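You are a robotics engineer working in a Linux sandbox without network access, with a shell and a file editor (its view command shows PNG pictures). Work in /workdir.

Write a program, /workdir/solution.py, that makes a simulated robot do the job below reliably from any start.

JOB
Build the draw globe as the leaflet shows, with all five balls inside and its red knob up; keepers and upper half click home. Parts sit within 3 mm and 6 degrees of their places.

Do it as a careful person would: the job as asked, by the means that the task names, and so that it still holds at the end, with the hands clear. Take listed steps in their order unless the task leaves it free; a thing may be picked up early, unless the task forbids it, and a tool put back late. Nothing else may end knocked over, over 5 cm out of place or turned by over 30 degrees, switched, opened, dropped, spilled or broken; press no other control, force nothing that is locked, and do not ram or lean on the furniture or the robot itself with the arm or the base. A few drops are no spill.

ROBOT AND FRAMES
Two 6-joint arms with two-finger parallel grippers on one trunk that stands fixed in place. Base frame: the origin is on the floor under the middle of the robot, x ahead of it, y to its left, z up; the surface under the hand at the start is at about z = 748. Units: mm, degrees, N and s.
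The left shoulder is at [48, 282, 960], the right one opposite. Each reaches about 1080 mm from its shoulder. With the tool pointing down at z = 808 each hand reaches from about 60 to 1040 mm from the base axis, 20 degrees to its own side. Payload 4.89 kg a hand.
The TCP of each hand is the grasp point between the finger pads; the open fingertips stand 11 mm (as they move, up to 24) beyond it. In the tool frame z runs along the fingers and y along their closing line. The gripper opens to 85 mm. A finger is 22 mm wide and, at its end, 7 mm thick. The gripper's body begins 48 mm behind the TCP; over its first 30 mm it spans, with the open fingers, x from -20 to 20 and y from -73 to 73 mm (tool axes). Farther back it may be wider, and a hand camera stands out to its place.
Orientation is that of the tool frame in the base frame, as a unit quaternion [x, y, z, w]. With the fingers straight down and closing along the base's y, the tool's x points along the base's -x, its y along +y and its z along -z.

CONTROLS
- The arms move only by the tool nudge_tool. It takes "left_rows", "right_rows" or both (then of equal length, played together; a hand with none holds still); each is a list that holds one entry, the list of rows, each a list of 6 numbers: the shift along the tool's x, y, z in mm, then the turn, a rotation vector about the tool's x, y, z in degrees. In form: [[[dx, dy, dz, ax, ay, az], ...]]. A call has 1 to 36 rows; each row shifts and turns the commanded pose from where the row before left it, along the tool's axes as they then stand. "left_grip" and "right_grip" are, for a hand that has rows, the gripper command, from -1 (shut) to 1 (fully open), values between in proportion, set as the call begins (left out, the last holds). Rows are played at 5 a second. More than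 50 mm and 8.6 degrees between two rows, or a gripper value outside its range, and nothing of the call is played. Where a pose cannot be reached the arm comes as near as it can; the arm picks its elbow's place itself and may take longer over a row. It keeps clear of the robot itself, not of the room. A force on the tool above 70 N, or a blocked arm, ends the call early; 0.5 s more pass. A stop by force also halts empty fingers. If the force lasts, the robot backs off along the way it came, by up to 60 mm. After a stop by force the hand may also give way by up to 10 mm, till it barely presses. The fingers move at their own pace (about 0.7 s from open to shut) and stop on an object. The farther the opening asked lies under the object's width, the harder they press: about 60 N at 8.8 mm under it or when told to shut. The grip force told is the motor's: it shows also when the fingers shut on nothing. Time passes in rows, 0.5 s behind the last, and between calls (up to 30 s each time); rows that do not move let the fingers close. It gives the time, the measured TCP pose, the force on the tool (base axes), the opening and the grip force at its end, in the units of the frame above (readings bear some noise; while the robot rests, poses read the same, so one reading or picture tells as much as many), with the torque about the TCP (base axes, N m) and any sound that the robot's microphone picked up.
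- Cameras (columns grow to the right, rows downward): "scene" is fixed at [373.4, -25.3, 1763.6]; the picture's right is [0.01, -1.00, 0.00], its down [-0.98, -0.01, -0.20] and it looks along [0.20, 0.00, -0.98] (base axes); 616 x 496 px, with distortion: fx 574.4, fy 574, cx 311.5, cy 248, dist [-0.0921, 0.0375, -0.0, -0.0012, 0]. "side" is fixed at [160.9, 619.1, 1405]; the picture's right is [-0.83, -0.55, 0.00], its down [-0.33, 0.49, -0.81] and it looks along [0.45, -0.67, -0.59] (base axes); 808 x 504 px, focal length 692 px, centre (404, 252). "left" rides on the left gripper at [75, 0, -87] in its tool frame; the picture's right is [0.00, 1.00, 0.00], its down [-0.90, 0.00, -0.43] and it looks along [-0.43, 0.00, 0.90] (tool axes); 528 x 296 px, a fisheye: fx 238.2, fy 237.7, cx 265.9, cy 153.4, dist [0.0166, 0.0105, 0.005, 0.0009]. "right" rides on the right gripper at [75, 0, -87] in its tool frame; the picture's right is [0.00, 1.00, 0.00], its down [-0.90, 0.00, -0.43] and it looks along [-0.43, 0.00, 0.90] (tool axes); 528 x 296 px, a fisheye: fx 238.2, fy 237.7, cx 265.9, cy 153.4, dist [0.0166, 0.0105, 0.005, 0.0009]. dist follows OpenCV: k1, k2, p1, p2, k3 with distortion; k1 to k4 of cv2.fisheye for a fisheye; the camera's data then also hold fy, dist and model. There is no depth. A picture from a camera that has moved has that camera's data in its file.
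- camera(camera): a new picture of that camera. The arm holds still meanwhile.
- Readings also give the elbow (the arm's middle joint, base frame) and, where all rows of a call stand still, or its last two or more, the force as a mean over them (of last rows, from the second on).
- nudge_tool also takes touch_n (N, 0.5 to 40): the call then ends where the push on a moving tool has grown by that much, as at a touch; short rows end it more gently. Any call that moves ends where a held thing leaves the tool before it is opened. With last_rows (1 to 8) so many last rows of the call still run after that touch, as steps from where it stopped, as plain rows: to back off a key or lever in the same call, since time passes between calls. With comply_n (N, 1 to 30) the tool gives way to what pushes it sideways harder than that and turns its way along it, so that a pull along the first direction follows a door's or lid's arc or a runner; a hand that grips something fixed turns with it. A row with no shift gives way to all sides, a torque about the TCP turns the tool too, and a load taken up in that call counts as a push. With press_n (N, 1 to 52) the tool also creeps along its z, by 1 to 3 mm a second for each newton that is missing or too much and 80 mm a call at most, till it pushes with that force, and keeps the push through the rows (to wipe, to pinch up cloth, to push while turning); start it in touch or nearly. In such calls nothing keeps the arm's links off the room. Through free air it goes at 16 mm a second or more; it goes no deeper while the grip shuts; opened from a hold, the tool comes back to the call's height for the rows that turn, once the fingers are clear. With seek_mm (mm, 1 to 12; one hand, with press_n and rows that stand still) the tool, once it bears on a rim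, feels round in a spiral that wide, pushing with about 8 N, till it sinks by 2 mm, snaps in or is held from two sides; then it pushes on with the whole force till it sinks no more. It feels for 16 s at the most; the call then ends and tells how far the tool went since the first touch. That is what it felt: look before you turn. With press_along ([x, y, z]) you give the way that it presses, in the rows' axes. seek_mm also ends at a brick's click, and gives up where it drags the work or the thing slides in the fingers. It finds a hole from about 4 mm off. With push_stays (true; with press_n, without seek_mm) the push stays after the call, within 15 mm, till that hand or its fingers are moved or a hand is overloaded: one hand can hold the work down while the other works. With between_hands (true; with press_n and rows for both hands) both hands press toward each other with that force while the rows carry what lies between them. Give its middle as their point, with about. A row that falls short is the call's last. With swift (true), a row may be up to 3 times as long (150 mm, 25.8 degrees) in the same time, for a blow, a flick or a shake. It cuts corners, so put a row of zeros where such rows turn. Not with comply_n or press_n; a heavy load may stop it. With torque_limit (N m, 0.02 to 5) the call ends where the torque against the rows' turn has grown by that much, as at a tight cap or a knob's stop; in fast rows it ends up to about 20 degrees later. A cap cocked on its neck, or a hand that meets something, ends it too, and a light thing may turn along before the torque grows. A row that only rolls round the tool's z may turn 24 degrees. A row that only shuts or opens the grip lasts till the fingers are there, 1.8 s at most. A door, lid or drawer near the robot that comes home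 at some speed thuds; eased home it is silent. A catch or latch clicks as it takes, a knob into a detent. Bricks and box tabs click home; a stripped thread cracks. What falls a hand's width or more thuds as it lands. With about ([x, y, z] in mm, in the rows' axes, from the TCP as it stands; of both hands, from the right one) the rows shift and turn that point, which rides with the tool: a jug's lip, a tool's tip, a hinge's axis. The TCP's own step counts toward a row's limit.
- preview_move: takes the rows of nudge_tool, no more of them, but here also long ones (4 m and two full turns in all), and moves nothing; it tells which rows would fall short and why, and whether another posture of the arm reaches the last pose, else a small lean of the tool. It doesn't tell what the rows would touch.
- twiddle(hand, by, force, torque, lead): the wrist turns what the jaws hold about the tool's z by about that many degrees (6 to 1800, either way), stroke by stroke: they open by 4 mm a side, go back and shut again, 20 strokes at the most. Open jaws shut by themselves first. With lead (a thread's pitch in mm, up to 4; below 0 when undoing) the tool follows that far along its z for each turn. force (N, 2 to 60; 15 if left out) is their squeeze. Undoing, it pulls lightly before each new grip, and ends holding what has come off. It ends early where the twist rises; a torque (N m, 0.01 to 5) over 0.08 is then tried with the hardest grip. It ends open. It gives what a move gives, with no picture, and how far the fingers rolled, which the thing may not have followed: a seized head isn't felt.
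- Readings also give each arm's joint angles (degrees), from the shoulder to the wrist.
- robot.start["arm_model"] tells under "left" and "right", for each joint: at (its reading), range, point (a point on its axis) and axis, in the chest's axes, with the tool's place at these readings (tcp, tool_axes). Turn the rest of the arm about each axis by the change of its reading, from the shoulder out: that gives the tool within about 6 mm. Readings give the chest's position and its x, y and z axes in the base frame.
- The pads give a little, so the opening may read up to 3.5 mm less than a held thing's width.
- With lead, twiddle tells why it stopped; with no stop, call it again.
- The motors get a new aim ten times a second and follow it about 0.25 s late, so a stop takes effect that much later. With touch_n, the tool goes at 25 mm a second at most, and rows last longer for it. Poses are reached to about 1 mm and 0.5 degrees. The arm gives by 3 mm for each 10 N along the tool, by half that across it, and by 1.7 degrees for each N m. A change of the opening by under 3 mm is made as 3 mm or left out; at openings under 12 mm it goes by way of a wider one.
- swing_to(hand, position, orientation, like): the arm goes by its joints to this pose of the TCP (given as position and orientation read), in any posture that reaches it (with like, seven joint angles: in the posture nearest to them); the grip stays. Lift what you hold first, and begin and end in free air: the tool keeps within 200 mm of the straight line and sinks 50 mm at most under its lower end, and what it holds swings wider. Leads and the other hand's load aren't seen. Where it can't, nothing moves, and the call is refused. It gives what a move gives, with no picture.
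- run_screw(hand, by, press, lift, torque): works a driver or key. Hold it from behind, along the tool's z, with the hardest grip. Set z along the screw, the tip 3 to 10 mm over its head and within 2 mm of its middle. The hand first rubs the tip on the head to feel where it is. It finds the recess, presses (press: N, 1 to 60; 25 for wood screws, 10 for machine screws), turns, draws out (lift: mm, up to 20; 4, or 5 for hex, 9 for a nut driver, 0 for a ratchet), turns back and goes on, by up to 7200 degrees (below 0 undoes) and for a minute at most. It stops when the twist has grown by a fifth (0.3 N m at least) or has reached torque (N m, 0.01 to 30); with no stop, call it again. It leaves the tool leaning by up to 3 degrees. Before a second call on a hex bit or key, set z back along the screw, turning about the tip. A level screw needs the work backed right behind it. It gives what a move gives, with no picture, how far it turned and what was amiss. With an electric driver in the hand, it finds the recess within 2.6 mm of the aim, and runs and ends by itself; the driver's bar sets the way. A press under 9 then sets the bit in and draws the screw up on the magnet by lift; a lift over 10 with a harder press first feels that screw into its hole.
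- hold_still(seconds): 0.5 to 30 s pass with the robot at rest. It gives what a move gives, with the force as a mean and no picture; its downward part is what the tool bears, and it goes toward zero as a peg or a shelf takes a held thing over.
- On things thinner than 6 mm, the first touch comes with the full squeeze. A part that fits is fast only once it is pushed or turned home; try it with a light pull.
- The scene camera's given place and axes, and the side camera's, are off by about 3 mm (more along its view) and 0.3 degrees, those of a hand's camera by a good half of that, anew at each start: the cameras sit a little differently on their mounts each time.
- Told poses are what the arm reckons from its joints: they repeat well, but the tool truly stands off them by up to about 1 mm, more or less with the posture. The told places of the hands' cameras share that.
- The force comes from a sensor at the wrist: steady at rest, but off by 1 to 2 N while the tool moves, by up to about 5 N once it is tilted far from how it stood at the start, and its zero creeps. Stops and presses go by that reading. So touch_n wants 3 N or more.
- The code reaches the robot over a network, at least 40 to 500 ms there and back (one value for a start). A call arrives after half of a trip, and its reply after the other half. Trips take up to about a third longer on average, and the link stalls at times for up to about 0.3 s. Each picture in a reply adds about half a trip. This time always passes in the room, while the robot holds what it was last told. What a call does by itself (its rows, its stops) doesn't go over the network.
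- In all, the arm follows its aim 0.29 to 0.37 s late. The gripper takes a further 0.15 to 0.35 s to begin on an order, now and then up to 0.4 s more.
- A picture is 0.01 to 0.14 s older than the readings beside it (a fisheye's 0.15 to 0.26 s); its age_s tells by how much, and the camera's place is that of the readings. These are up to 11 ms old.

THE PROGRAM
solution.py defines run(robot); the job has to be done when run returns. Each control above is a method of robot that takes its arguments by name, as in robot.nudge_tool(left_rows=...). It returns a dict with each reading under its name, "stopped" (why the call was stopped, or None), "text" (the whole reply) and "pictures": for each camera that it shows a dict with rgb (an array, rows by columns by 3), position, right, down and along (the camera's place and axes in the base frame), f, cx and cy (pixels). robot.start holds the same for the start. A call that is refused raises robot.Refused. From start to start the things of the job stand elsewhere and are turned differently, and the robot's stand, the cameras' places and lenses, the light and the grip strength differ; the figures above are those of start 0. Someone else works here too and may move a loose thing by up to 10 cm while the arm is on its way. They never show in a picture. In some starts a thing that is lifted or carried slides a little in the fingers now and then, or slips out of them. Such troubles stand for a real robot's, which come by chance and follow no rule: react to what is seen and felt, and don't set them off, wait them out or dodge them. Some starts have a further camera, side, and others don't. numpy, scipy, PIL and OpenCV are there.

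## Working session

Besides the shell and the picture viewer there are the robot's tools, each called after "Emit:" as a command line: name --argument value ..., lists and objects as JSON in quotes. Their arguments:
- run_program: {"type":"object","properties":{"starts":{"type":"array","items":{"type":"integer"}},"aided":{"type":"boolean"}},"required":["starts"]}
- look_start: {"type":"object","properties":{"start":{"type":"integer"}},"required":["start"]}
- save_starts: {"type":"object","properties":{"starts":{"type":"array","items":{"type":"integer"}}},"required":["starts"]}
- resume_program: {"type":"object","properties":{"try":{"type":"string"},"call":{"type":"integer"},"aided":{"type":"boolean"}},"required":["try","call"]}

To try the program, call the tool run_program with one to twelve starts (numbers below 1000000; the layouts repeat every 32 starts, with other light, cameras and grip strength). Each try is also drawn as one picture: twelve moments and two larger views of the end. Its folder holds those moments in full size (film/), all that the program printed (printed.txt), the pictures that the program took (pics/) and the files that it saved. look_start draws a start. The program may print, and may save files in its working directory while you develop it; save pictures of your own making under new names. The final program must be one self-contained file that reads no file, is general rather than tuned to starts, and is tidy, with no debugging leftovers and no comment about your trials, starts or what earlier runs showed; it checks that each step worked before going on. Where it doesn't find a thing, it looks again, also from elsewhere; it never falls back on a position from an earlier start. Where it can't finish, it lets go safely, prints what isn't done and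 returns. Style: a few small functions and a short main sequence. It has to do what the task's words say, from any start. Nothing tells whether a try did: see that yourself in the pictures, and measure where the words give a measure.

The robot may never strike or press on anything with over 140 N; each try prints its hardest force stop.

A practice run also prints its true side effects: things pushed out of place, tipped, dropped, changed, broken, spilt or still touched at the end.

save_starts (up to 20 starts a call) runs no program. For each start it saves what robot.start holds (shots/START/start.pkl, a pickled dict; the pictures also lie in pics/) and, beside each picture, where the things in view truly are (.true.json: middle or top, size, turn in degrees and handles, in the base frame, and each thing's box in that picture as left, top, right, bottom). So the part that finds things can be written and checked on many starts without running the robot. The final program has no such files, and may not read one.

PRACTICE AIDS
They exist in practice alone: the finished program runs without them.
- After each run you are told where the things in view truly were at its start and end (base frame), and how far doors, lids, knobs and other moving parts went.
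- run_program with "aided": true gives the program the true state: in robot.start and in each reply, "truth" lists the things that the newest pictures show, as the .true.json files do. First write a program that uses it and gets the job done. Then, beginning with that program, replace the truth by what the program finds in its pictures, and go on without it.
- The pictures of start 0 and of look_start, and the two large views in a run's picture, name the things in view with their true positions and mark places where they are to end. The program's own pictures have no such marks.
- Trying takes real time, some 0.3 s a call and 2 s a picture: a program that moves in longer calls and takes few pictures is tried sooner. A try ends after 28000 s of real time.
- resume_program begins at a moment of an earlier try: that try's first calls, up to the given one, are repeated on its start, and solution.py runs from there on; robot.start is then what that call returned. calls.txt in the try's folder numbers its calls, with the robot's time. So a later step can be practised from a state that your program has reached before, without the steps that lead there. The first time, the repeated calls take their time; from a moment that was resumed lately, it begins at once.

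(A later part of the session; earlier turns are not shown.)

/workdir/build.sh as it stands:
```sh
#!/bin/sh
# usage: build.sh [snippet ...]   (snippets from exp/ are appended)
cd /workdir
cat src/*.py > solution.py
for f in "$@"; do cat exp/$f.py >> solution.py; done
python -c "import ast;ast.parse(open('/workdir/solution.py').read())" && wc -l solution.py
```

```bash
cd /workdir && cat src/g_cell.py
```

```text
# ------------------------------------------------------------------ keeping track of the scene

SURVEY = [(-30, 280, 90), (-30, 90, 90), (60, 60, 15), (60, 250, 15),
          (-90, 250, -15), (-90, 60, -15), (-30, 200, -90), (-30, 40, -90)]


def hand_down(at, yaw=0, tilt=0):
    return pose(at, yaw * Z) @ DOWN @ turned(Y, tilt)


def gaze(point, reach, yaw, tilt):
    """The tool pose that puts the point in the middle of its camera's picture."""
    return hand_down(point, yaw, tilt) @ pose(turn=turn_of(CAMERA_MOUNT)) @ pose(-reach * Z) @ inv(CAMERA_MOUNT)


class Cell:
    """The two arms, and what is known to stand before them."""

    def __init__(self, robot):
        self.arms = Arm(robot, 'left'), Arm(robot, 'right')
        self.table = Thing(TABLE, pose((450, 0, TABLE_HEIGHT)))
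        self.bench = self.base = None
        self.around, self.parts, self.lost = [], [], []
        self.survey_spins = itertools.cycle((0, 12, -12))

    def loose(self, kind):
        return [part for part in self.parts if part.kind is kind and not part.fitted]

    def fitted(self, kind):
        return [part for part in self.parts if part.kind is kind and part.fitted]

    def lacking(self, kind):
        return len(PLACES[kind]) - len(self.fitted(kind))

    def lose(self, part):
        """Counts a part as missing until a search tells where it is."""
        self.parts.remove(part)
        self.lost.append(part)

    def place_of(self, part):
        return min(PLACES[part.kind], key=lambda place: part.kind.apart(part.pose, self.base.pose @ place)[0])

    def misfit(self, part):
        """The shift, in the base's axes, and the angle by which a part is off its place."""
        here, place = inv(self.base.pose) @ part.pose, self.place_of(part)
        return Thing(part.shape, here).middle - Thing(part.shape, place).middle, part.kind.apart(here, place)[1]

    @property
    def finished_globe(self):
        return [Thing(kind.shape, self.base.pose @ place) for kind in PLACES for place in PLACES[kind][:2]]

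    @property
    def globe(self):
        """The base and the parts that are built onto it."""
        return [part for part in self.parts if part.fitted and part.kind is not BALLS]

    @property
    def supports(self):
        trays = [thing for thing in self.around if thing.shape is OTHER_TRAY]
        return [thing for thing in (self.table, self.bench, *trays, *self.globe) if thing]

    @property
    def overhead(self):
        """The layer in which a loose part might stand unseen."""
        height = 100 if len(self.fitted(UPRIGHTS)) == 2 else 140
        return Thing(Shape([box(4000, 4000, (0, height))]), pose(TABLE_HEIGHT * Z), 3)

    def things(self, *but):
        loose = [part for part in self.parts if not part.fitted]
        return [thing for thing in dict.fromkeys(self.supports + self.around + loose) if thing not in but]

    def evidence(self, views, region, step, *but):
        backdrop = [thing for thing in self.things(self.table, *but) if thing.shape is not SHIRTS]
        return Evidence(views, region, step, [thing for thing in self.supports if thing not in but], backdrop)

    def go(self, arm, goal):
        if not arm.play(arm.route(goal, self.things(arm.load), self.overhead)):
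            arm.play([])
            raise Trouble(f'the {arm.name} arm was stopped on its way')

    def park(self, arm):
        goal = hand_down((480, 560 * arm.side, 1120))
        if length(arm.tool[:3, 3] - goal[:3, 3]) > 20:
            self.go(arm, goal)

    def nearer_arm(self, part):
        return self.arms[int(part.middle[1] < 0)]

    def make_way(self, arm):
        self.park(self.arms[self.arms[0] is arm])

    def look_at(self, arm, point, yaws, reach=240, at=()):
        """Pictures of a point from about these directions, taken with the hand overhead."""
        self.make_way(arm)
        spin, tilt, back = np.array(list(itertools.product(range(-90, 91, 15), (0, -15, 15), (0, 30, 60, 100)))).T
        things, views = self.things(arm.load), []
        for yaw in yaws:
            tools = np.array([gaze(point, *choice) for choice in zip(reach + back, yaw + spin, tilt)])
            rays = point + np.linspace(0.12, 0.9, 25)[:, None, None] * ((tools @ CAMERA_MOUNT)[:, :3, 3] - point)
            hidden = (distance(self.things(arm.load, *at), rays) < 6).any(0)
            cost = (spin / 45) ** 2 + np.abs(tilt) / 30 + back / 60 + 2 * hidden + arm.strain(tools)
            self.go(arm, tools[np.argmin(cost + 30 * arm.risk(tools, things + [self.overhead]))])
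            views.append(arm.look())
        return views


def find_bench(cell):
    """Looks down from high up until the trays are found, and sets out what stands by them."""
    views = []
    for ahead in 560, 700, 450:
        for arm in cell.arms:
            arm.shift((1100 - arm.tool[2, 3]) * Z, 40, gap=85)
            arm.move(hand_down((ahead, 260 * arm.side, 1100)), 40)
            views.append(arm.look())
        region = box((300, 1050), 1300, (TABLE_HEIGHT - 8, TABLE_HEIGHT + 32))
        bench, like = cell.evidence(views, region, 4).find(BENCHES, [], 4)
        if like > LIKELY:
            cell.bench, cell.table.pose, bench.doubt = bench, bench.pose, 1
            leaflets = [Thing(LEAFLET, bench.pose @ pose(y * Y), 4) for y in range(-81, 82, 3)]
            cell.around = [Thing(SHIRTS, bench.pose, 4), Thing(OTHER_KIT, bench.pose, 3), Thing(OTHER_TRAY, bench.pose),
                           max(leaflets, key=lambda leaflet: edge_share([leaflet], views))]
            return views
    raise Trouble('the bench with the kit was not found')


def survey(cell):
    """Pictures of the whole bench, from slightly other places each time."""
    views, spin = [], next(cell.survey_spins)
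    for arm in cell.arms:
        side = arm.side * np.sign(cell.bench.pose[1, 1])
        for x, y, yaw in SURVEY:
            point = carry(cell.bench.pose, x * X + y * side * Y)
            views += cell.look_at(arm, point, [yaw * arm.side + spin], 300)
    return views


def plate_side(base, views, things):
    """Above 0 if the brass name plate is on the base's -y face, below 0 if on the other."""
    lead = 0
    for side in -1, 1:
        face = base.pose @ pose(55 * side * Y)
        facing = [view for view in views if side * unit(carry(inv(face), view.camera[:3, 3]))[1] > 0.25]
        plate, blank = (colour_at(carry(base.pose, np.array([(x, 55.3 * side, z) for x in xs for z in (9, 12, 15)])),
                                  WOOD, facing, things) for xs in (range(-40, 41, 4), (-85, -75, -65, 65, 75, 85)))
        if len(plate) > 40 and len(blank) > 8:
            lead -= side * (np.mean(plate) - np.mean(blank) - 0.3)
    return lead


def find_base(cell, views):
    """Finds the base and which way it faces, and tunes both cameras on it and on the trays."""
    for _ in range(3):
        base, like = cell.evidence(views, box((-210, 170), 600, (-8, 32), cell.bench.pose), 4).find(BASES, [], 3)
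        lead = plate_side(base, views, [base, *cell.things()])
        if like > LIKELY and abs(lead) > 0.15:
            break
        views += survey(cell)
    else:
        raise Trouble('the base, or its name plate, was not found')
    base.pose, base.fitted, base.doubt = base.pose @ turned(Z, 180 * (lead < 0)), True, 1
    cell.base, cell.parts = base, [base]
    refine([cell.bench], views, [base], SLIDING)
    for arm in cell.arms:
        calibrate(arm, [view for view in views if view.arm is arm], [cell.bench, base])
    refine([base], views, [], SLIDING)


def read_turn(cell, part, views):
    """Settles the turn of a round part, which its outline hardly tells."""
    if part.kind is WHEELS:
        read_roll(part, views)
    if part.kind is BALLS:
        part.pose = pose(part.middle, turn_of(cell.bench.pose))
    if part.kind is LOWER_HALVES:
        scan(part, [part.pose @ turned(Z, angle) for angle in np.arange(0, 180, 1.5)], views, cell.things(part))
        refine([part], views, cell.things(part), SLIDING)


def take_stock(cell, views, width=840):
    """Finds all the loose parts afresh, the large ones first."""
    cell.parts = [part for part in cell.parts if part.fitted]
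    evidence = cell.evidence(views, box((-216, 220), width, (-7.5, 135), cell.bench.pose), 3)
    for kind in UPPER_HALVES, LOWER_HALVES, UPRIGHTS, WHEELS, KEEPERS, BALLS:
        for _ in range(cell.lacking(kind)):
            part, like = evidence.find(kind, cell.things())
            if like > LIKELY / 2:
                read_turn(cell, part, nearest_views(views, part.middle))
                cell.parts.append(part)
                evidence.explain([part])


def relocate(cell, part, views):
    """Fits a loose part to new views, searching round its place if need be; gives its likeness."""
    others = cell.things(part)
    refine([part], views, others, part.kind.slack)
    part.settle(cell.supports)
    like = np.nan_to_num(likeness(part, views, others))
    size = part.kind.size
    for reach, step, enough in (size + 130, 3, SURE if part.snags else LIKELY), (size + 15, 1 + size / 40, SURE):
        if like > enough:
            continue
        region = box(2 * reach, 2 * reach, (-7.5, min(150, part.middle[2] - TABLE_HEIGHT + reach)),
                     pose((*part.middle[:2], TABLE_HEIGHT)))
        found, found_like = cell.evidence(views, region, step, part).find(part.kind, others)
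        if found_like > max(like, LIKELY / 2):
            part.pose, like = found.pose, found_like
    read_turn(cell, part, views)
    return like


def inspect(cell, arm, part):
    """Looks closely at a loose part and checks on its neighbours, any of which may have been moved."""
    expected = part.pose
    for _ in range(3):
        point = part.middle
        views = cell.look_at(arm, point, (100 * arm.side, 0, -100 * arm.side), at=[part])
        for other in [other for other in cell.parts if not other.fitted and other is not part]:
            if length(other.middle - point) < 170 and likeness(other, views, cell.things()) < LIKELY:
                if relocate(cell, other, views) < LIKELY:
                    cell.parts.remove(other)
        if relocate(cell, part, views) < LIKELY and length(part.middle - point) < 25:
            break
        if length(part.middle - point) < 25:
            return views
    part.pose = expected
    cell.lose(part)
    raise Trouble('it is not where it was')


def follow_base(cell, views):
    """Fits the base to new views and takes the globe along; tells whether it was still about there."""
    base, before, others = cell.base, cell.base.pose, cell.things(cell.base)
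    scan(base, [before @ pose(shift * X) for shift in range(-20, 21)], views, others)
    refine([base], views, others, SLIDING)
    like = np.nan_to_num(likeness(base, views, others))
    if like < SURE:
        evidence = cell.evidence(views, box(460, 400, (-8, 32), before), 4, *cell.globe)
        found, found_like = evidence.find(BASES, cell.things(*cell.globe), 3)
        better = found_like > max(LIKELY, like)
        base.pose = found.pose @ turned(Z, 180 * (found.pose[:3, 0] @ before[:3, 0] < 0)) if better else before
    for part in cell.globe[1:]:
        part.pose = base.pose @ inv(before) @ part.pose
    return like >= SURE


def check_globe(cell, arm):
    """Looks at the globe as it stands, finds it again if it was moved, and fits its parts anew."""
    for _ in range(3):
        point = carry(cell.base.pose, 40 * Z * min(2, len(cell.globe) - 1))
        views = cell.look_at(arm, point, (70 * arm.side, -70 * arm.side), 260, cell.globe)
        if follow_base(cell, views):
            break
    for part in cell.globe[1:]:
        place, others = cell.base.pose @ cell.place_of(part), cell.things(part)
        plays = [turned(Y, way / 2) if part.kind is UPRIGHTS else pose(way * X)
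                 for way in range(-6, 17 if part.kind is WHEELS else 7)]
        scan(part, place @ plays, views, others)
        refine([part], views, others, (1, 1, FIXED, 0.5, 1, 0.5), pose(part.pose[:3, 3], turn_of(place)))
    return views
```

```bash
cd /workdir && cat src/h_steps.py
```

```text
# ------------------------------------------------------------------ handling a part

DROP = 6  # a tilted fingertip may touch the ground while the part is still this far above it


def resting_places(cell, part, rest):
    """Poses in which the part could be laid down so turned, the most open ones first."""
    things = cell.things(part) + cell.finished_globe
    drop = carry(rest, part.shape.points)[:, 2].min()
    spots = carry(cell.bench.pose, np.mgrid[-150:101:10, -330:331:10, 0:9:8].reshape(3, -1).T)
    spots = spots[np.abs(distance(cell.supports, spots)) < 0.5]
    openness = np.min([distance(things, spots + height * Z, True) / height for height in (30, 70, 120)], 0)
    openness -= length(spots - part.middle) / 3000
    while openness.max() > 0.3:
        spot = spots[np.argmax(openness)]
        openness[length(spots - spot) < 35] = 0
        for spin in spins(Z, 360 if part.kind is BALLS else 45):
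            points = carry(pose(spot - drop * Z) @ spin @ rest, part.shape.points)
            feet = points[points[:, 2] < spot[2] + 0.5]
            if distance(things, feet - Z).max() < 0 and distance(things, points + 8 * Z, True).min() > 7:
                yield pose(spot - drop * Z) @ spin @ rest


def choose_grasp(arms, parts, seats, entry, things):
    """The first good grasp on one of the parts, nearer arm first, or else the best there is."""
    grasps = []
    for arm, part in sorted(itertools.product(arms, parts), key=lambda pair: -pair[0].side * pair[1].middle[1]):
        grasps.append(best_grasp(arm, part, seats, entry, [thing for thing in things if thing is not part]))
        if grasps[-1].cost < GOOD:
            break
    return min(grasps, key=lambda grasp: grasp.cost)


def choose_lift(arms, part, things):
    """The best grasp for just lifting the part."""
    return choose_grasp(arms, [part], [pose(160 * Z) @ part.pose], Z, things)


def cheaper(grasp, other):
    """The other grasp if it is clearly the better one."""
    return other if other.cost < grasp.cost - 2 else grasp


def choose_stopover(cell, direct, seats, entry):
    """A grasp that lays the part down for a second one to take it on to its seat, if both are then
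    clearly better than the direct grasp."""
    part, best, things = direct.part, direct, cell.things(direct.part)
    for rest in *part.kind.rests[::-1], pose(turn=turn_of(part.pose)):
        least = choose_grasp(cell.arms, [part], pose(part.middle + 200 * Z) @ spins(Z, 45) @ rest, Z, things).cost
        for place in itertools.islice(resting_places(cell, part, rest), 160):
            if best.cost <= max(FAIR, least + 2):
                break
            second = choose_grasp(cell.arms, [Part(part.kind, place)], seats, entry, things)
            if cheaper(best, second) is second:
                first = choose_grasp(cell.arms, [part], [pose(DROP * Z) @ place], Z, things)
                best = cheaper(best, first._replace(cost=max(first.cost, second.cost)))
    return best


def open_places(cell, part):
    """Some poses on open ground for the part, turned as it is."""
    return list(itertools.islice(resting_places(cell, part, pose(turn=turn_of(part.pose))), 32))


def choose_seat(cell, arm, seats, entry):
    """The seat that is best to reach with the part as the hand holds it."""
    seats = arm.load.kind.all_ways(seats)
    cost, index = best_seat(arm, seats @ inv(arm.hold), arm.gap, entry, cell.things(arm.load))
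    if cost >= HOPELESS:
        raise Trouble('there is no room to put it down as it is held')
    return seats[index]


def clear_of(arm, part, tool, gap, way):
    """The tool pose drawn back by the step `way`, and on till the fingers are well clear of the part."""
    tools = [pose(way + more * unit(way)) @ tool for more in range(0, 120, 10)]
    return tools[np.argmax(np.r_[arm.risk(tools[:-1], [part], gap) < 0.03, True])]


def reach_for(cell, grasp):
    """Brings the open fingers over the part and takes a last picture of it."""
    _, arm, part, grip, width, way, _ = grasp
    if grasp.cost >= HOPELESS:
        raise Trouble('there is no room to grasp it')
    part.snags.append(part.pose @ grip)
    cell.make_way(arm)
    arm.set_gap(width + PLAY)
    cell.go(arm, clear_of(arm, part, part.pose @ grip, width + PLAY, way))
    return arm.look()


def close_on(grasp, tool):
    _, arm, part, _, width, way, _ = grasp
    clear = clear_of(arm, part, tool, width + PLAY, way)
    arm.move(clear, settle=0)
    arm.move(tool, 8, touch_n=6)
    if arrived := length((arm.tool - tool)[:3, 3]) < 3:
        arm.set_gap(0)
    if not -4 < arm.gap - width < 2.5:
        arm.set_gap(width + PLAY)
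        arm.move(clear, touch_n=15)
        raise Trouble('the fingers did not close on it as planned' if arrived else 'the fingers met something')
    part.snags.clear()


def pick_up(cell, grasp, views):
    _, arm, part, grip, *_ = grasp
    views, others = views + [reach_for(cell, grasp)], cell.things(part)
    refine([part], views, others, part.kind.slack)
    part.settle(cell.supports)
    if not still_there(part, views[-1], others):
        raise Trouble('it was moved')
    close_on(grasp, part.pose @ grip)
    view = arm.look()
    error = inv(view.tool) @ part.pose @ grip
    part.pose = view.tool @ pose(error[:3, 3] * (1, 0, 1), turn_of(error) * Y) @ inv(grip)
    if part.kind is WHEELS:
        read_roll(part, views + [view])
    arm.load, arm.hold, arm.grasp_view = part, inv(view.tool) @ part.pose, view
    arm.shift(grasp.way)


def hover(arm, seat, entry):
    """The tool pose from which the held part is moved onto the seat."""
    return pose((STANDOFF + SLIDE * entry[2]) * entry) @ seat @ inv(arm.hold)


def shortfall(arm, seat, entry):
    return (arm.load.pose - seat)[:3, 3] @ entry


def lower_onto(arm, seat, entry, beyond):
    """Moves the held part in till it touches; tells whether it did."""
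    arm.move(hover(arm, seat, entry), settle=0)
    return not arm.move(pose(-beyond * entry) @ seat @ inv(arm.hold), 4, touch_n=5)


def let_go(arm, part):
    arm.load, gap = None, arm.gap + PLAY
    arm.set_gap(gap)
    arm.move(clear_of(arm, part, arm.tool, gap, upward(arm.tool)), 10, touch_n=10)


def lay_down(cell, arm, seat):
    cell.go(arm, hover(arm, seat, Z))
    lower_onto(arm, seat, Z, DROP + 4)
    arm.load.laid_at = arm.load.middle
    let_go(arm, arm.load)


@contextlib.contextmanager
def fingertips_on(cell, arm, part, aside=0):
    """Sets the shut fingertips on top of the part, and lifts them off again afterwards."""
    points = carry(part.pose, part.shape.points)
    height = points[:, 2].max()
    top = np.append(points[points[:, 2] > height - 2.5, :2].mean(0), height)
    tools = hand_down(top + aside + fingertip(0) * Z) @ spins(Z, 30)
    costs = arm.strain(tools) + 10 * arm.risk(tools, cell.things(part), 0)
    if costs.min() >= HOPELESS:
        raise Trouble('there is no room to touch it')
    arm.set_gap(0)
    cell.go(arm, pose(15 * Z) @ tools[np.argmin(costs)])
    arm.shift(-18 * Z, 2, touch_n=4)
    yield
    arm.shift(25 * Z)
    arm.set_gap(40)


def choose_drag(cell, arm, part):
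    """The short way along the ground that best frees a hemmed-in part, and what grasping it would
    cost then."""
    things, best = cell.things(part), (HOPELESS, None)
    points = carry(pose(Z) @ part.pose, part.shape.points)
    for reach, spin in itertools.product((0.3, 0.55, 0.8, 1.05), spins(Z, 45)):
        way = reach * part.kind.size * (cell.bench.pose @ spin)[:3, 0]
        room = distance(things, points + np.linspace(0, way, 5)[:, None], True).min(1)
        if best[0] > GOOD / 2 and room.min() >= min(0, room[0]):
            cost = choose_lift([arm], Part(part.kind, pose(way) @ part.pose), things).cost
            best = min(best, (cost, way), key=lambda choice: choice[0])
    return best


def drag(cell, arm, part, way):
    """Draws a part along under the fingertips; a ball rolls, and so goes half as far as they do."""
    stroke = 2 * way if part.kind is BALLS else way
    with fingertips_on(cell, arm, part, (way - stroke) / 2):
        arm.press(5, -Z)
        arm.shift(stroke, 2, touch_n=20)
    part.pose = pose(way) @ part.pose


def fetch(cell, parts, seats, entry):
    """Picks up the handiest part and gives the grasp; or, where no good grasp leads to a seat, only
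    brings the part to a better place."""
    _, arm, part, *_ = choose_grasp(cell.arms, parts, seats, entry, cell.things())
    views = inspect(cell, arm, part)
    shift, angle = cell.misfit(part)
    if length(shift) < 6 and angle < 10 and part.kind not in CLICKING:
        part.fitted = True
        check_globe(cell, arm)
        return None
    grasp = direct = choose_grasp(cell.arms, [part], seats, entry, cell.things())
    if direct.cost > FAIR:
        lift = choose_lift(cell.arms, part, cell.things()).cost
        cost, way = choose_drag(cell, arm, part) if lift > FAIR else (lift, None)
        if cost < lift - 3:
            with contextlib.suppress(Trouble):
                return drag(cell, arm, part, way)
        grasp = choose_stopover(cell, direct, seats, entry)
        just_laid = length(part.middle - part.laid_at) < 15
        if grasp.cost > (HOPELESS - 2 if just_laid else max(FAIR, lift + 2)):
            grasp = cheaper(grasp, choose_grasp(cell.arms, [part], open_places(cell, part), Z, cell.things()))
    pick_up(cell, grasp, views if grasp.arm is arm else inspect(cell, grasp.arm, part))
    return grasp if grasp is direct else lay_down(cell, grasp.arm, grasp.seat)


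def recover(cell):
    """Sets down, turned as it is, what a hand still holds, and brings low hands up clear."""
    for arm in cell.arms:
        if arm.load:
            arm.shift(SLIDE * Z, touch_n=15)
            lay_down(cell, arm, choose_seat(cell, arm, open_places(cell, arm.load), Z))
        elif arm.tool[2, 3] < TABLE_HEIGHT + 130 or arm.squeezing:
            arm.set_gap(min(85, arm.gap + PLAY * arm.squeezing))
            arm.shift(1.5 * upward(arm.tool), touch_n=15)
```

```bash
cd /workdir && cat src/i_build.py
```

```text
# ------------------------------------------------------------------ building

OVERSHOOT = 6  # the loose uprights give way by about this before the wheel slides along the axle
SHORTFALLS = {UPRIGHTS: 11, LOWER_HALVES: 6, KEEPERS: 5, WHEELS: 5, BALLS: 12, UPPER_HALVES: 4}
FORCES = {UPRIGHTS: [10], KEEPERS: [15, 25], UPPER_HALVES: [25, 40, 52]}


def seats_for(cell, kind):
    """The free places for a part of this kind as the globe stands, and the direction from which it
    comes onto them."""
    base = cell.base.pose
    uprights = [upright.pose for upright in cell.fitted(UPRIGHTS)]
    if kind is UPRIGHTS:
        seats = base @ PLACES[kind]
    elif kind is KEEPERS:
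        seats = [upright @ pose(124 * Z) for upright in uprights]
    elif kind is LOWER_HALVES:
        one, other = (carry(upright, 104 * Z) for upright in uprights)
        seats = [pose((one + other) / 2, Z * np.degrees(np.arctan2(*(other - one)[1::-1])))]
    else:
        lower = cell.fitted(LOWER_HALVES)[0].pose
        if kind is WHEELS:
            return [lower @ pose(PLACES[kind][0][0, 3] * X)], lower[:3, 0]
        return [pose(carry(lower, -6 * Z)) if kind is BALLS else lower], Z
    return [seat for seat in seats if all(kind.apart(seat, part.pose)[0] > 30 for part in cell.fitted(kind))], Z


def sighted(cell, view, seat):
    """The seat's pose as this view has it, which cancels the arm's small errors of reckoning."""
    ghosts = [Thing(part.shape, part.pose) for part in cell.globe]
    refine(ghosts, [view], cell.things(*cell.globe), (1, 1, 0.3, 0.1, 0.1, 0.3), pose(seat[:3, 3]))
    return ghosts[0].pose @ inv(cell.base.pose) @ seat


def slide_in(arm, seat, entry):
    """Moves the held part onto its seat; tells whether it got there. A wheel that misses the axle
    pushes the base off with hardly any force, so the axle has to bear a light push down on it."""
    kind = arm.load.kind
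    touched = lower_onto(arm, seat, entry, 2.5 if kind is BALLS else OVERSHOOT)
    if shortfall(arm, seat, entry) > 3.5 and kind not in (WHEELS, BALLS):
        arm.press(10, -entry, seek_mm=3)
    if shortfall(arm, seat, entry) > SHORTFALLS[kind]:
        return False
    if kind is not WHEELS:
        return touched or kind is BALLS
    arm.shift(-min(0, shortfall(arm, seat, entry)) * entry, 2)
    level, borne = arm.tool, not arm.shift(-7 * Z, 1, touch_n=5)
    arm.move(level, 2)
    return borne


def insert(cell, arm):
    """Carries the held part to its seat, lines it up by sight and moves it in; gives that seat."""
    part = arm.load
    for attempt, sideways in enumerate((0, 0) if part.kind is WHEELS else (0, 0, 1, -1)):
        seats, entry = seats_for(cell, part.kind)
        seat = choose_seat(cell, arm, seats, entry)
        cell.go(arm, hover(arm, seat, entry))
        view = arm.look()
        if part.kind is not BALLS and has_slid(part.shape, arm.hold, arm.grasp_view, view):
            raise Trouble('it slid in the fingers')
        if attempt or edge_share(cell.globe, [view], cell.things()) > 0.3:
            aside = pose(sideways * unit(np.cross(entry, arm.tool[:3, 1])))
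            if slide_in(arm, aside @ sighted(cell, view, seat), entry):
                return seat
            arm.shift(STANDOFF * entry, 8)
        check_globe(cell, arm)
    raise Trouble('it does not go in')


def press_home(arm, forces):
    for force in forces:
        if not arm.clicked:
            arm.press(force, -Z)


def search(cell, kind):
    """Looks all round, and then closely, for parts of this kind. Balls that left the fingers over
    the bowl count as inside it once they are not found outside."""
    over_bowl = [part for part in cell.lost if part.kind is BALLS and length(cell.misfit(part)[0][:2]) < 75]
    take_stock(cell, survey(cell), 1140)
    for part in cell.loose(kind):
        with contextlib.suppress(Trouble):
            if part in cell.parts:
                inspect(cell, cell.nearer_arm(part), part)
    for part in over_bowl[:cell.lacking(BALLS) - len(cell.loose(BALLS))]:
        part.fitted = True
        cell.parts.append(part)
    cell.lost.clear()


def confirm(cell, arm, part):
    """Looks at the globe after work on a part, which counts as loose again if it is not seen there."""
    views = check_globe(cell, arm)
    if part.kind not in CLICKING and likeness(part, views, cell.things()) < SURE:
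        part.fitted = False
        raise Trouble('it is not seen in its place')


def fit_one(cell, kind):
    """Fetches one part of this kind and fits it; tells whether that kind is complete."""
    if not cell.loose(kind):
        search(cell, kind)
    elif grasp := fetch(cell, cell.loose(kind), *seats_for(cell, kind)):
        arm, part = grasp.arm, grasp.part
        arm.clicked = False
        seat = insert(cell, arm)
        press_home(arm, FORCES.get(kind, []))
        let_go(arm, part)
        part.fitted, part.doubt, part.pose = True, 1, seat
        if kind in CLICKING and not arm.clicked:
            with fingertips_on(cell, arm, part):
                press_home(arm, (30, 42, 52))
        if kind is not BALLS:
            confirm(cell, arm, part)
        elif not cell.lacking(kind):
            cell.lose(part)
        if kind in CLICKING and not arm.clicked:
            part.fitted = False
            raise Trouble('it did not click')
    return not cell.lacking(kind)


def make_room(cell):
    """Moves aside a small part that would be hard to grasp beside the globe; tells if there is none."""
    for part in cell.loose(KEEPERS) + cell.loose(WHEELS) + cell.loose(BALLS):
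        if cell.base.distance(part.middle[None]) < 40:
            now, later = (choose_lift(cell.arms, part, cell.things() + more).cost for more in ([], cell.finished_globe))
            if later > max(GOOD, now + 3):
                if grasp := fetch(cell, [part], open_places(cell, part), Z):
                    lay_down(cell, grasp.arm, grasp.seat)
                return False
    return True


def lead(cell, part, shifts):
    """Takes hold of a fitted part, leads it slowly through small shifts, and looks at the result."""
    grasp = choose_lift(cell.arms, part, cell.things())
    close_on(grasp, sighted(cell, reach_for(cell, grasp), part.pose) @ grasp.grip)
    for shift in shifts:
        grasp.arm.shift(shift, 0.4)
    let_go(grasp.arm, part)
    confirm(cell, grasp.arm, part)


def true_up(cell):
    """Centres the globe or the wheel along the axle; tells if all was in place. Lifting the axle a
    little lets a leaning upright stand up again."""
    axle = cell.base.pose[:3, 0]
    off = {part: cell.misfit(part)[0][0] for part in cell.globe[1:]}
    for half in cell.fitted(UPPER_HALVES) or cell.fitted(LOWER_HALVES):
        astray = [wheel for wheel in cell.fitted(WHEELS) if abs(off[wheel] - off[half] / 2) > 1.5]
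        worst = max(abs(off[part]) for part in off if part.kind is not WHEELS)
        if worst > 2.1 or any(abs(off[half]) > abs(off[wheel]) for wheel in astray):
            lead(cell, half, [-off[half] * axle, 2.4 * Z, -2.4 * Z])
            return False
        for wheel in astray:
            past = OVERSHOOT * np.sign(off[wheel]) * axle
            lead(cell, wheel, [-off[wheel] * axle - past, past])
            return False
    return True


def repeat(cell, name, times, step, *arguments):
    """Runs a step till it tells that nothing is left for it to do; tells whether that came about."""
    for _ in range(times):
        try:
            recover(cell)
            if step(cell, *arguments):
                return True
        except Trouble as trouble:
            print(f'{name}: {trouble}')
    return False


def prepare(cell):
    views = find_bench(cell) + survey(cell)
    find_base(cell, views)
    take_stock(cell, views)
    return True


def build(cell):
    """Takes the leaflet's steps in turn, going back to one that has come undone."""
    for _ in range(len(PLACES) + 2):
        repeat(cell, 'making room', 4, make_room)
        kind = next(filter(cell.lacking, PLACES), None)
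        if not kind or not repeat(cell, kind.name, cell.lacking(kind) + 10, fit_one, kind):
            return
        repeat(cell, 'truing up', 3, true_up)


def stand_clear(cell):
    with contextlib.suppress(Trouble):
        recover(cell)
    for arm in cell.arms:
        with contextlib.suppress(Trouble):
            if arm.load:
                arm.shift((TABLE_HEIGHT - arm.tool[2, 3]) * Z, 5, touch_n=5)
                let_go(arm, arm.load)
            cell.park(arm)


def faults(cell):
    """What is not done."""
    found = [f'{kind.name} not fitted ({cell.lacking(kind)})' for kind in PLACES if cell.lacking(kind)]
    for part in cell.globe[1:]:
        shift, angle = cell.misfit(part)
        if length(shift) > 3 or angle > 6:
            found.append(f'{part.kind.name} {length(shift):.0f} mm and {angle:.0f} degrees off its place')
    return found


def run(robot):
    cell = Cell(robot)
    if repeat(cell, 'looking round', 2, prepare):
        build(cell)
    stand_clear(cell)
    print('Not done: ' + '; '.join(faults(cell)) if faults(cell) else 'The draw globe is built.')
```

```bash
cd /workdir && cp -r src src_bak8 && rm -f resume.txt.bak && cat resume.txt; ./build.sh log; df -h /workdir | tail -1; free -m
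```

```text
022_start57 109
1823 solution.py
/dev/vda        252G  7.2G   74G   9% /
               total        used        free      shared  buff/cache   available
Mem:            3984         394        3155          13         685        3590
Swap:              0           0           0
```

Emit:
run_program --starts '[98,114,115,116,118,119,120,122,123]' --aided true

```text
start 98: the program ran to its end; ended at 1015 s after 420 calls; force stops 0; side effects: none; picture: runs/026_start98/film.png
truly, at the start (base frame, mm): draw globe base middle [690.0, -20.0, 752.0], turned -90.0 degrees; forked upright middle [601.0, 311.0, 799.0], turned -83.0 degrees; forked upright middle [503.0, -111.0, 799.0], turned -27.0 degrees; lower globe half middle [755.0, 188.0, 779.0], turned -90.0 degrees; number ball middle [547.0, -124.0, 747.0], turned 76.0 degrees; number ball middle [736.0, -330.0, 747.0], turned -144.0 degrees; number ball middle [618.0, 61.0, 747.0], turned -158.0 degrees; number ball middle [572.0, -209.0, 755.0], turned 37.0 degrees; number ball middle [790.0, -315.0, 755.0], turned 155.0 degrees; hand wheel middle [507.0, 71.0, 761.0], turned -127.0 degrees; axle keeper middle [807.0, -10.0, 748.0], turned -76.0 degrees; axle keeper middle [594.0, -87.0, 748.0], turned 12.0 degrees; upper globe half middle [724.0, -230.0, 785.0], turned 96.0 degrees; folded blue t-shirt middle [656.0, 458.0, 791.0], turned -90.0 degrees; folded blue t-shirt middle [658.0, 465.0, 771.0], turned -89.0 degrees; folded blue t-shirt middle [646.0, 459.0, 750.0], turned -91.0 degrees
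truly, at the end (base frame, mm): draw globe base middle [689.0, -18.0, 752.0], turned -90.0 degrees; forked upright middle [690.0, 55.0, 805.0], turned -90.0 degrees; forked upright middle [689.0, -91.0, 805.0], turned -90.0 degrees; lower globe half middle [688.0, -16.0, 825.0], turned -90.0 degrees; number ball middle [701.0, -15.0, 812.0], turned -104.0 degrees; number ball middle [691.0, -4.0, 813.0], turned 34.0 degrees; number ball middle [679.0, -30.0, 816.0], turned 108.0 degrees; number ball middle [694.0, -28.0, 813.0], turned -157.0 degrees; number ball middle [683.0, -16.0, 813.0], turned -33.0 degrees; hand wheel middle [689.0, -108.0, 850.0], turned 89.0 degrees; axle keeper middle [690.0, 55.0, 867.0], turned 89.0 degrees; axle keeper middle [689.0, -91.0, 867.0], turned -90.0 degrees; upper globe half middle [692.0, -16.0, 887.0], turned 88.0 degrees; thumb nut middle [560.0, -505.0, 756.0], turned -90.0 degrees; folded blue t-shirt middle [656.0, 458.0, 791.0], turned -90.0 degrees; bridge bar middle [560.0, -675.0, 754.0], turned -90.0 degrees
ball: it slipped out of the fingers
The draw globe is built.

start 114: the program ran to its end; ended at 1457 s after 582 calls; force stops 0; side effects: none; picture: runs/026_start114/film.png
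truly, at the start (base frame, mm): draw globe base middle [604.0, -50.0, 752.0], turned -2.0 degrees; forked upright middle [438.0, 176.0, 807.0], turned 70.0 degrees; forked upright middle [489.0, 162.0, 807.0], turned -18.0 degrees; lower globe half middle [713.0, 267.0, 779.0], turned 179.0 degrees; number ball middle [465.0, -354.0, 747.0], turned -28.0 degrees; number ball middle [677.0, -138.0, 747.0], turned 48.0 degrees; number ball middle [423.0, -123.0, 747.0], turned 70.0 degrees; number ball middle [464.0, -73.0, 747.0], turned -122.0 degrees; number ball middle [693.0, 38.0, 747.0], turned -101.0 degrees; hand wheel middle [499.0, -359.0, 761.0], turned -121.0 degrees; axle keeper middle [444.0, 54.0, 748.0], turned 15.0 degrees; axle keeper middle [702.0, 83.0, 748.0], turned 146.0 degrees; upper globe half middle [609.0, -267.0, 785.0], turned 157.0 degrees; batter funnel middle [655.0, -465.0, 800.0], turned -90.0 degrees; draw globe leaflet middle [841.0, -20.0, 873.0], turned -90.0 degrees; drip catcher middle [530.0, -430.0, 761.0], turned -90.0 degrees
truly, at the end (base frame, mm): draw globe base middle [585.0, -50.0, 752.0], turned -2.0 degrees; forked upright middle [512.0, -48.0, 805.0], turned -2.0 degrees; forked upright middle [658.0, -52.0, 805.0], turned 178.0 degrees; lower globe half middle [586.0, -50.0, 825.0], turned 178.0 degrees; number ball middle [589.0, -63.0, 813.0], turned 46.0 degrees; number ball middle [599.0, -52.0, 813.0], turned 90.0 degrees; number ball middle [577.0, -42.0, 813.0], turned -20.0 degrees; number ball middle [575.0, -57.0, 813.0], turned 108.0 degrees; number ball middle [591.0, -39.0, 813.0], turned -98.0 degrees; hand wheel middle [678.0, -53.0, 850.0], turned 179.0 degrees; axle keeper middle [512.0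, -48.0, 867.0], turned 178.0 degrees; axle keeper middle [658.0, -52.0, 867.0], turned -2.0 degrees; upper globe half middle [586.0, -50.0, 888.0], turned 155.0 degrees; folded blue t-shirt middle [556.0, 458.0, 791.0], turned -90.0 degrees; batter funnel middle [655.0, -465.0, 800.0], turned -90.0 degrees; thumb nut middle [460.0, -505.0, 756.0], turned -90.0 degrees
keeper: it slipped out of the fingers
hand wheel: it does not go in
hand wheel: it slipped out of the fingers
hand wheel: it is not where it was
The draw globe is built.

start 115: the program ran to its end; ended at 1108 s after 430 calls; force stops 0; side effects: none; picture: runs/026_start115/film.png
truly, at the start (base frame, mm): draw globe base middle [697.0, 27.0, 752.0], turned -92.0 degrees; forked upright middle [593.0, 349.0, 799.0], turned -95.0 degrees; forked upright middle [507.0, 182.0, 799.0], turned -179.0 degrees; lower globe half middle [755.0, 238.0, 779.0], turned -90.0 degrees; number ball middle [671.0, 147.0, 747.0], turned -23.0 degrees; number ball middle [806.0, -238.0, 755.0], turned 175.0 degrees; number ball middle [567.0, 3.0, 751.0], turned -89.0 degrees; number ball middle [787.0, 93.0, 747.0], turned 174.0 degrees; number ball middle [493.0, -153.0, 747.0], turned -123.0 degrees; hand wheel middle [543.0, 124.0, 761.0], turned 111.0 degrees; axle keeper middle [604.0, 158.0, 756.0], turned -79.0 degrees; axle keeper middle [603.0, 117.0, 748.0], turned 60.0 degrees; upper globe half middle [704.0, -179.0, 785.0], turned -90.0 degrees; batter funnel middle [755.0, -415.0, 800.0], turned -90.0 degrees; drip catcher middle [630.0, -380.0, 761.0], turned -90.0 degrees; thumb nut middle [560.0, -380.0, 756.0], turned -90.0 degrees
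truly, at the end (base frame, mm): draw globe base middle [697.0, 28.0, 752.0], turned -92.0 degrees; forked upright middle [700.0, 101.0, 805.0], turned -92.0 degrees; forked upright middle [695.0, -45.0, 805.0], turned -92.0 degrees; lower globe half middle [698.0, 29.0, 825.0], turned -92.0 degrees; number ball middle [701.0, 32.0, 813.0], turned 15.0 degrees; number ball middle [689.0, 20.0, 813.0], turned -62.0 degrees; number ball middle [714.0, 37.0, 816.0], turned -76.0 degrees; number ball middle [703.0, 17.0, 813.0], turned 99.0 degrees; number ball middle [686.0, 36.0, 813.0], turned -59.0 degrees; hand wheel middle [694.0, -63.0, 850.0], turned 88.0 degrees; axle keeper middle [700.0, 101.0, 867.0], turned 88.0 degrees; axle keeper middle [695.0, -45.0, 867.0], turned -92.0 degrees; upper globe half middle [698.0, 29.0, 888.0], turned -44.0 degrees; folded blue t-shirt middle [656.0, 508.0, 791.0], turned -90.0 degrees; bridge bar middle [560.0, -625.0, 754.0], turned -90.0 degrees; thumb nut middle [560.0, -455.0, 756.0], turned -90.0 degrees
The draw globe is built.

start 116: the program ran to its end; ended at 1063 s after 424 calls; force stops 0; side effects: none; picture: runs/026_start116/film.png
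truly, at the start (base frame, mm): draw globe base middle [690.0, 30.0, 752.0], turned -90.0 degrees; forked upright middle [808.0, -14.0, 799.0], turned -77.0 degrees; forked upright middle [507.0, -58.0, 799.0], turned 63.0 degrees; lower globe half middle [755.0, 238.0, 779.0], turned -90.0 degrees; number ball middle [539.0, -295.0, 747.0], turned -2.0 degrees; number ball middle [614.0, -277.0, 747.0], turned -149.0 degrees; number ball middle [576.0, -304.0, 747.0], turned -7.0 degrees; number ball middle [794.0, -83.0, 747.0], turned -110.0 degrees; number ball middle [707.0, -87.0, 747.0], turned -161.0 degrees; hand wheel middle [530.0, -11.0, 761.0], turned -108.0 degrees; axle keeper middle [531.0, 352.0, 748.0], turned 135.0 degrees; axle keeper middle [582.0, -54.0, 748.0], turned 167.0 degrees; upper globe half middle [713.0, -181.0, 785.0], turned -84.0 degrees; batter funnel middle [755.0, -415.0, 800.0], turned -90.0 degrees; drip catcher middle [630.0, -380.0, 761.0], turned -90.0 degrees; thumb nut middle [560.0, -380.0, 756.0], turned -90.0 degrees
truly, at the end (base frame, mm): draw globe base middle [690.0, 30.0, 752.0], turned -90.0 degrees; forked upright middle [691.0, 103.0, 805.0], turned -90.0 degrees; forked upright middle [690.0, -43.0, 805.0], turned 90.0 degrees; lower globe half middle [691.0, 32.0, 825.0], turned -90.0 degrees; number ball middle [678.0, 33.0, 813.0], turned -100.0 degrees; number ball middle [700.0, 22.0, 813.0], turned -124.0 degrees; number ball middle [685.0, 20.0, 813.0], turned -14.0 degrees; number ball middle [691.0, 32.0, 820.0], turned -167.0 degrees; number ball middle [696.0, 45.0, 814.0], turned 70.0 degrees; hand wheel middle [691.0, -60.0, 850.0], turned -90.0 degrees; axle keeper middle [691.0, 104.0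, 867.0], turned 90.0 degrees; axle keeper middle [690.0, -43.0, 867.0], turned -90.0 degrees; upper globe half middle [691.0, 32.0, 888.0], turned -56.0 degrees; folded blue t-shirt middle [656.0, 508.0, 791.0], turned -90.0 degrees; bridge bar middle [560.0, -625.0, 754.0], turned -90.0 degrees; thumb nut middle [560.0, -455.0, 756.0], turned -90.0 degrees
The draw globe is built.

start 118: the program ran to its end; ended at 1011 s after 386 calls; force stops 0; side effects: none; picture: runs/026_start118/film.png
truly, at the start (base frame, mm): draw globe base middle [690.0, 80.0, 752.0], turned -90.0 degrees; forked upright middle [562.0, 408.0, 799.0], turned 40.0 degrees; forked upright middle [604.0, 161.0, 799.0], turned 55.0 degrees; lower globe half middle [755.0, 288.0, 779.0], turned -90.0 degrees; number ball middle [528.0, 23.0, 747.0], turned -72.0 degrees; number ball middle [667.0, -91.0, 755.0], turned 97.0 degrees; number ball middle [514.0, -143.0, 747.0], turned -163.0 degrees; number ball middle [794.0, 70.0, 747.0], turned -144.0 degrees; number ball middle [621.0, -75.0, 755.0], turned 144.0 degrees; hand wheel middle [526.0, -22.0, 761.0], turned -15.0 degrees; axle keeper middle [521.0, 184.0, 748.0], turned -17.0 degrees; axle keeper middle [591.0, 244.0, 756.0], turned -152.0 degrees; upper globe half middle [760.0, -145.0, 785.0], turned -90.0 degrees; batter funnel middle [755.0, -365.0, 800.0], turned -90.0 degrees; drip catcher middle [630.0, -330.0, 761.0], turned -90.0 degrees; folded blue t-shirt middle [656.0, 558.0, 791.0], turned -90.0 degrees
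truly, at the end (base frame, mm): draw globe base middle [690.0, 80.0, 752.0], turned -90.0 degrees; forked upright middle [690.0, 153.0, 805.0], turned 90.0 degrees; forked upright middle [690.0, 7.0, 805.0], turned 90.0 degrees; lower globe half middle [690.0, 82.0, 825.0], turned -90.0 degrees; number ball middle [680.0, 73.0, 813.0], turned -56.0 degrees; number ball middle [695.0, 69.0, 813.0], turned 104.0 degrees; number ball middle [703.0, 82.0, 813.0], turned 35.0 degrees; number ball middle [681.0, 88.0, 813.0], turned -140.0 degrees; number ball middle [695.0, 94.0, 813.0], turned -146.0 degrees; hand wheel middle [691.0, -11.0, 850.0], turned 90.0 degrees; axle keeper middle [690.0, 7.0, 867.0], turned -90.0 degrees; axle keeper middle [690.0, 153.0, 867.0], turned 90.0 degrees; upper globe half middle [690.0, 82.0, 888.0], turned -140.0 degrees; folded blue t-shirt middle [656.0, 558.0, 791.0], turned -90.0 degrees; bridge bar middle [560.0, -575.0, 754.0], turned -90.0 degrees; folded blue t-shirt middle [658.0, 565.0, 771.0], turned -89.0 degrees
The draw globe is built.

start 119: the program ran to its end; ended at 1351 s after 492 calls; force stops 0; side effects: none; picture: runs/026_start119/film.png
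truly, at the start (base frame, mm): draw globe base middle [690.0, 80.0, 752.0], turned -90.0 degrees; forked upright middle [662.0, 367.0, 807.0], turned -166.0 degrees; forked upright middle [785.0, 144.0, 799.0], turned -28.0 degrees; lower globe half middle [755.0, 288.0, 779.0], turned -90.0 degrees; number ball middle [500.0, -212.0, 747.0], turned -21.0 degrees; number ball middle [592.0, -180.0, 755.0], turned -1.0 degrees; number ball middle [541.0, 119.0, 747.0], turned 42.0 degrees; number ball middle [788.0, -227.0, 747.0], turned 35.0 degrees; number ball middle [789.0, -26.0, 747.0], turned 162.0 degrees; hand wheel middle [592.0, 154.0, 761.0], turned 177.0 degrees; axle keeper middle [607.0, 301.0, 756.0], turned 29.0 degrees; axle keeper middle [575.0, 3.0, 748.0], turned 157.0 degrees; upper globe half middle [709.0, -131.0, 785.0], turned -82.0 degrees; folded blue t-shirt middle [656.0, 558.0, 791.0], turned -90.0 degrees; batter funnel middle [755.0, -365.0, 800.0], turned -90.0 degrees; drip catcher middle [630.0, -330.0, 761.0], turned -90.0 degrees
truly, at the end (base frame, mm): draw globe base middle [690.0, 81.0, 752.0], turned -90.0 degrees; forked upright middle [689.0, 154.0, 805.0], turned -90.0 degrees; forked upright middle [690.0, 8.0, 805.0], turned -90.0 degrees; lower globe half middle [689.0, 83.0, 825.0], turned -90.0 degrees; number ball middle [682.0, 90.0, 813.0], turned -10.0 degrees; number ball middle [678.0, 76.0, 813.0], turned -143.0 degrees; number ball middle [692.0, 70.0, 813.0], turned 150.0 degrees; number ball middle [702.0, 80.0, 813.0], turned 103.0 degrees; number ball middle [696.0, 94.0, 813.0], turned 73.0 degrees; hand wheel middle [689.0, -10.0, 850.0], turned 90.0 degrees; axle keeper middle [689.0, 154.0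, 867.0], turned 90.0 degrees; axle keeper middle [690.0, 8.0, 867.0], turned -90.0 degrees; upper globe half middle [690.0, 83.0, 888.0], turned -21.0 degrees; folded blue t-shirt middle [656.0, 558.0, 791.0], turned -90.0 degrees; bridge bar middle [560.0, -575.0, 754.0], turned -90.0 degrees; folded blue t-shirt middle [658.0, 565.0, 771.0], turned -89.0 degrees
keeper: it was moved
hand wheel: it slid in the fingers
hand wheel: it slid in the fingers
The draw globe is built.

start 120: the program ran to its end; ended at 1023 s after 413 calls; force stops 0; side effects: none; picture: runs/026_start120/film.png
truly, at the start (base frame, mm): draw globe base middle [648.0, 128.0, 752.0], turned -89.0 degrees; forked upright middle [740.0, 189.0, 799.0], turned -34.0 degrees; forked upright middle [606.0, 451.0, 799.0], turned -103.0 degrees; lower globe half middle [705.0, 338.0, 779.0], turned -90.0 degrees; number ball middle [520.0, 129.0, 751.0], turned -168.0 degrees; number ball middle [449.0, 117.0, 747.0], turned 98.0 degrees; number ball middle [555.0, -61.0, 755.0], turned -108.0 degrees; number ball middle [503.0, -71.0, 755.0], turned -55.0 degrees; number ball middle [522.0, 189.0, 747.0], turned -24.0 degrees; hand wheel middle [540.0, 46.0, 761.0], turned 105.0 degrees; axle keeper middle [471.0, 217.0, 748.0], turned -109.0 degrees; axle keeper middle [563.0, 235.0, 750.0], turned -90.0 degrees; upper globe half middle [657.0, -57.0, 785.0], turned 71.0 degrees; batter funnel middle [705.0, -315.0, 800.0], turned -90.0 degrees; drip catcher middle [580.0, -280.0, 761.0], turned -90.0 degrees; thumb nut middle [510.0, -280.0, 756.0], turned -90.0 degrees
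truly, at the end (base frame, mm): draw globe base middle [648.0, 129.0, 752.0], turned -89.0 degrees; forked upright middle [649.0, 56.0, 805.0], turned -89.0 degrees; forked upright middle [647.0, 202.0, 805.0], turned -89.0 degrees; lower globe half middle [648.0, 131.0, 825.0], turned -89.0 degrees; number ball middle [649.0, 131.0, 820.0], turned -91.0 degrees; number ball middle [654.0, 143.0, 813.0], turned 78.0 degrees; number ball middle [657.0, 120.0, 813.0], turned -127.0 degrees; number ball middle [637.0, 124.0, 813.0], turned 14.0 degrees; number ball middle [638.0, 140.0, 813.0], turned 85.0 degrees; hand wheel middle [650.0, 39.0, 850.0], turned 91.0 degrees; axle keeper middle [647.0, 203.0, 867.0], turned 91.0 degrees; axle keeper middle [649.0, 56.0, 867.0], turned 92.0 degrees; upper globe half middle [649.0, 131.0, 888.0], turned 88.0 degrees; folded blue t-shirt middle [606.0, 608.0, 791.0], turned -90.0 degrees; bridge bar middle [510.0, -525.0, 754.0], turned -90.0 degrees; folded blue t-shirt middle [608.0, 615.0, 771.0], turned -89.0 degrees
The draw globe is built.

start 122: the program ran to its end; ended at 1167 s after 466 calls; force stops 0; side effects: none; picture: runs/026_start122/film.png
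truly, at the start (base frame, mm): draw globe base middle [622.0, 67.0, 752.0], turned -89.0 degrees; forked upright middle [562.0, 420.0, 784.0], turned 0.0 degrees; forked upright middle [461.0, 259.0, 799.0], turned -171.0 degrees; lower globe half middle [705.0, 288.0, 779.0], turned -90.0 degrees; number ball middle [587.0, -165.0, 755.0], turned 97.0 degrees; number ball middle [456.0, -200.0, 747.0], turned -93.0 degrees; number ball middle [439.0, -13.0, 747.0], turned -14.0 degrees; number ball middle [733.0, 70.0, 747.0], turned -43.0 degrees; number ball middle [519.0, -273.0, 747.0], turned 96.0 degrees; hand wheel middle [494.0, 11.0, 761.0], turned -123.0 degrees; axle keeper middle [509.0, 153.0, 748.0], turned -168.0 degrees; axle keeper middle [460.0, 169.0, 748.0], turned 139.0 degrees; upper globe half middle [686.0, -154.0, 785.0], turned -6.0 degrees; batter funnel middle [705.0, -365.0, 800.0], turned -90.0 degrees; drip catcher middle [580.0, -330.0, 761.0], turned -90.0 degrees; thumb nut middle [510.0, -330.0, 756.0], turned -90.0 degrees
truly, at the end (base frame, mm): draw globe base middle [623.0, 66.0, 752.0], turned -90.0 degrees; forked upright middle [623.0, 140.0, 805.0], turned -90.0 degrees; forked upright middle [622.0, -6.0, 805.0], turned -90.0 degrees; lower globe half middle [622.0, 68.0, 825.0], turned -90.0 degrees; number ball middle [622.0, 55.0, 813.0], turned 45.0 degrees; number ball middle [628.0, 80.0, 813.0], turned 42.0 degrees; number ball middle [619.0, 69.0, 817.0], turned -98.0 degrees; number ball middle [604.0, 68.0, 816.0], turned -176.0 degrees; number ball middle [634.0, 66.0, 813.0], turned -28.0 degrees; hand wheel middle [623.0, -23.0, 850.0], turned 90.0 degrees; axle keeper middle [622.0, -6.0, 867.0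], turned -90.0 degrees; axle keeper middle [623.0, 140.0, 867.0], turned 90.0 degrees; upper globe half middle [623.0, 68.0, 888.0], turned 14.0 degrees; folded blue t-shirt middle [606.0, 558.0, 791.0], turned -90.0 degrees; folded blue t-shirt middle [608.0, 565.0, 771.0], turned -89.0 degrees; bridge bar middle [510.0, -575.0, 754.0], turned -90.0 degrees
upright: it slid in the fingers
lower half: it slipped out of the fingers
The draw globe is built.

start 123: the program ran to its end; ended at 1211 s after 489 calls; force stops 0; side effects: none; picture: runs/026_start123/film.png
truly, at the start (base frame, mm): draw globe base middle [690.0, 130.0, 752.0], turned -90.0 degrees; forked upright middle [806.0, 153.0, 799.0], turned 48.0 degrees; forked upright middle [587.0, 363.0, 807.0], turned 81.0 degrees; lower globe half middle [755.0, 338.0, 779.0], turned -90.0 degrees; number ball middle [811.0, 33.0, 747.0], turned 152.0 degrees; number ball middle [501.0, 254.0, 747.0], turned 38.0 degrees; number ball middle [598.0, 167.0, 747.0], turned 46.0 degrees; number ball middle [625.0, -85.0, 755.0], turned -86.0 degrees; number ball middle [516.0, -86.0, 747.0], turned 135.0 degrees; hand wheel middle [537.0, 57.0, 761.0], turned -124.0 degrees; axle keeper middle [595.0, 44.0, 748.0], turned -109.0 degrees; axle keeper middle [662.0, 432.0, 753.0], turned 90.0 degrees; upper globe half middle [730.0, -135.0, 785.0], turned -68.0 degrees; batter funnel middle [755.0, -315.0, 800.0], turned -90.0 degrees; drip catcher middle [630.0, -280.0, 761.0], turned -90.0 degrees; thumb nut middle [560.0, -280.0, 756.0], turned -90.0 degrees
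truly, at the end (base frame, mm): draw globe base middle [691.0, 130.0, 752.0], turned -90.0 degrees; forked upright middle [691.0, 57.0, 805.0], turned 90.0 degrees; forked upright middle [691.0, 203.0, 805.0], turned 90.0 degrees; lower globe half middle [691.0, 132.0, 825.0], turned -90.0 degrees; number ball middle [702.0, 139.0, 813.0], turned 122.0 degrees; number ball middle [689.0, 145.0, 813.0], turned -15.0 degrees; number ball middle [687.0, 119.0, 813.0], turned -80.0 degrees; number ball middle [701.0, 124.0, 813.0], turned -73.0 degrees; number ball middle [680.0, 133.0, 813.0], turned -141.0 degrees; hand wheel middle [691.0, 39.0, 850.0], turned 90.0 degrees; axle keeper middle [691.0, 57.0, 867.0], turned -89.0 degrees; axle keeper middle [691.0, 204.0, 867.0], turned 90.0 degrees; upper globe half middle [692.0, 132.0, 888.0], turned -97.0 degrees; folded blue t-shirt middle [656.0, 608.0, 791.0], turned -90.0 degrees; bridge bar middle [560.0, -525.0, 754.0], turned -90.0 degrees; folded blue t-shirt middle [658.0, 615.0, 771.0], turned -89.0 degrees
keeper: it did not click
The draw globe is built.
```

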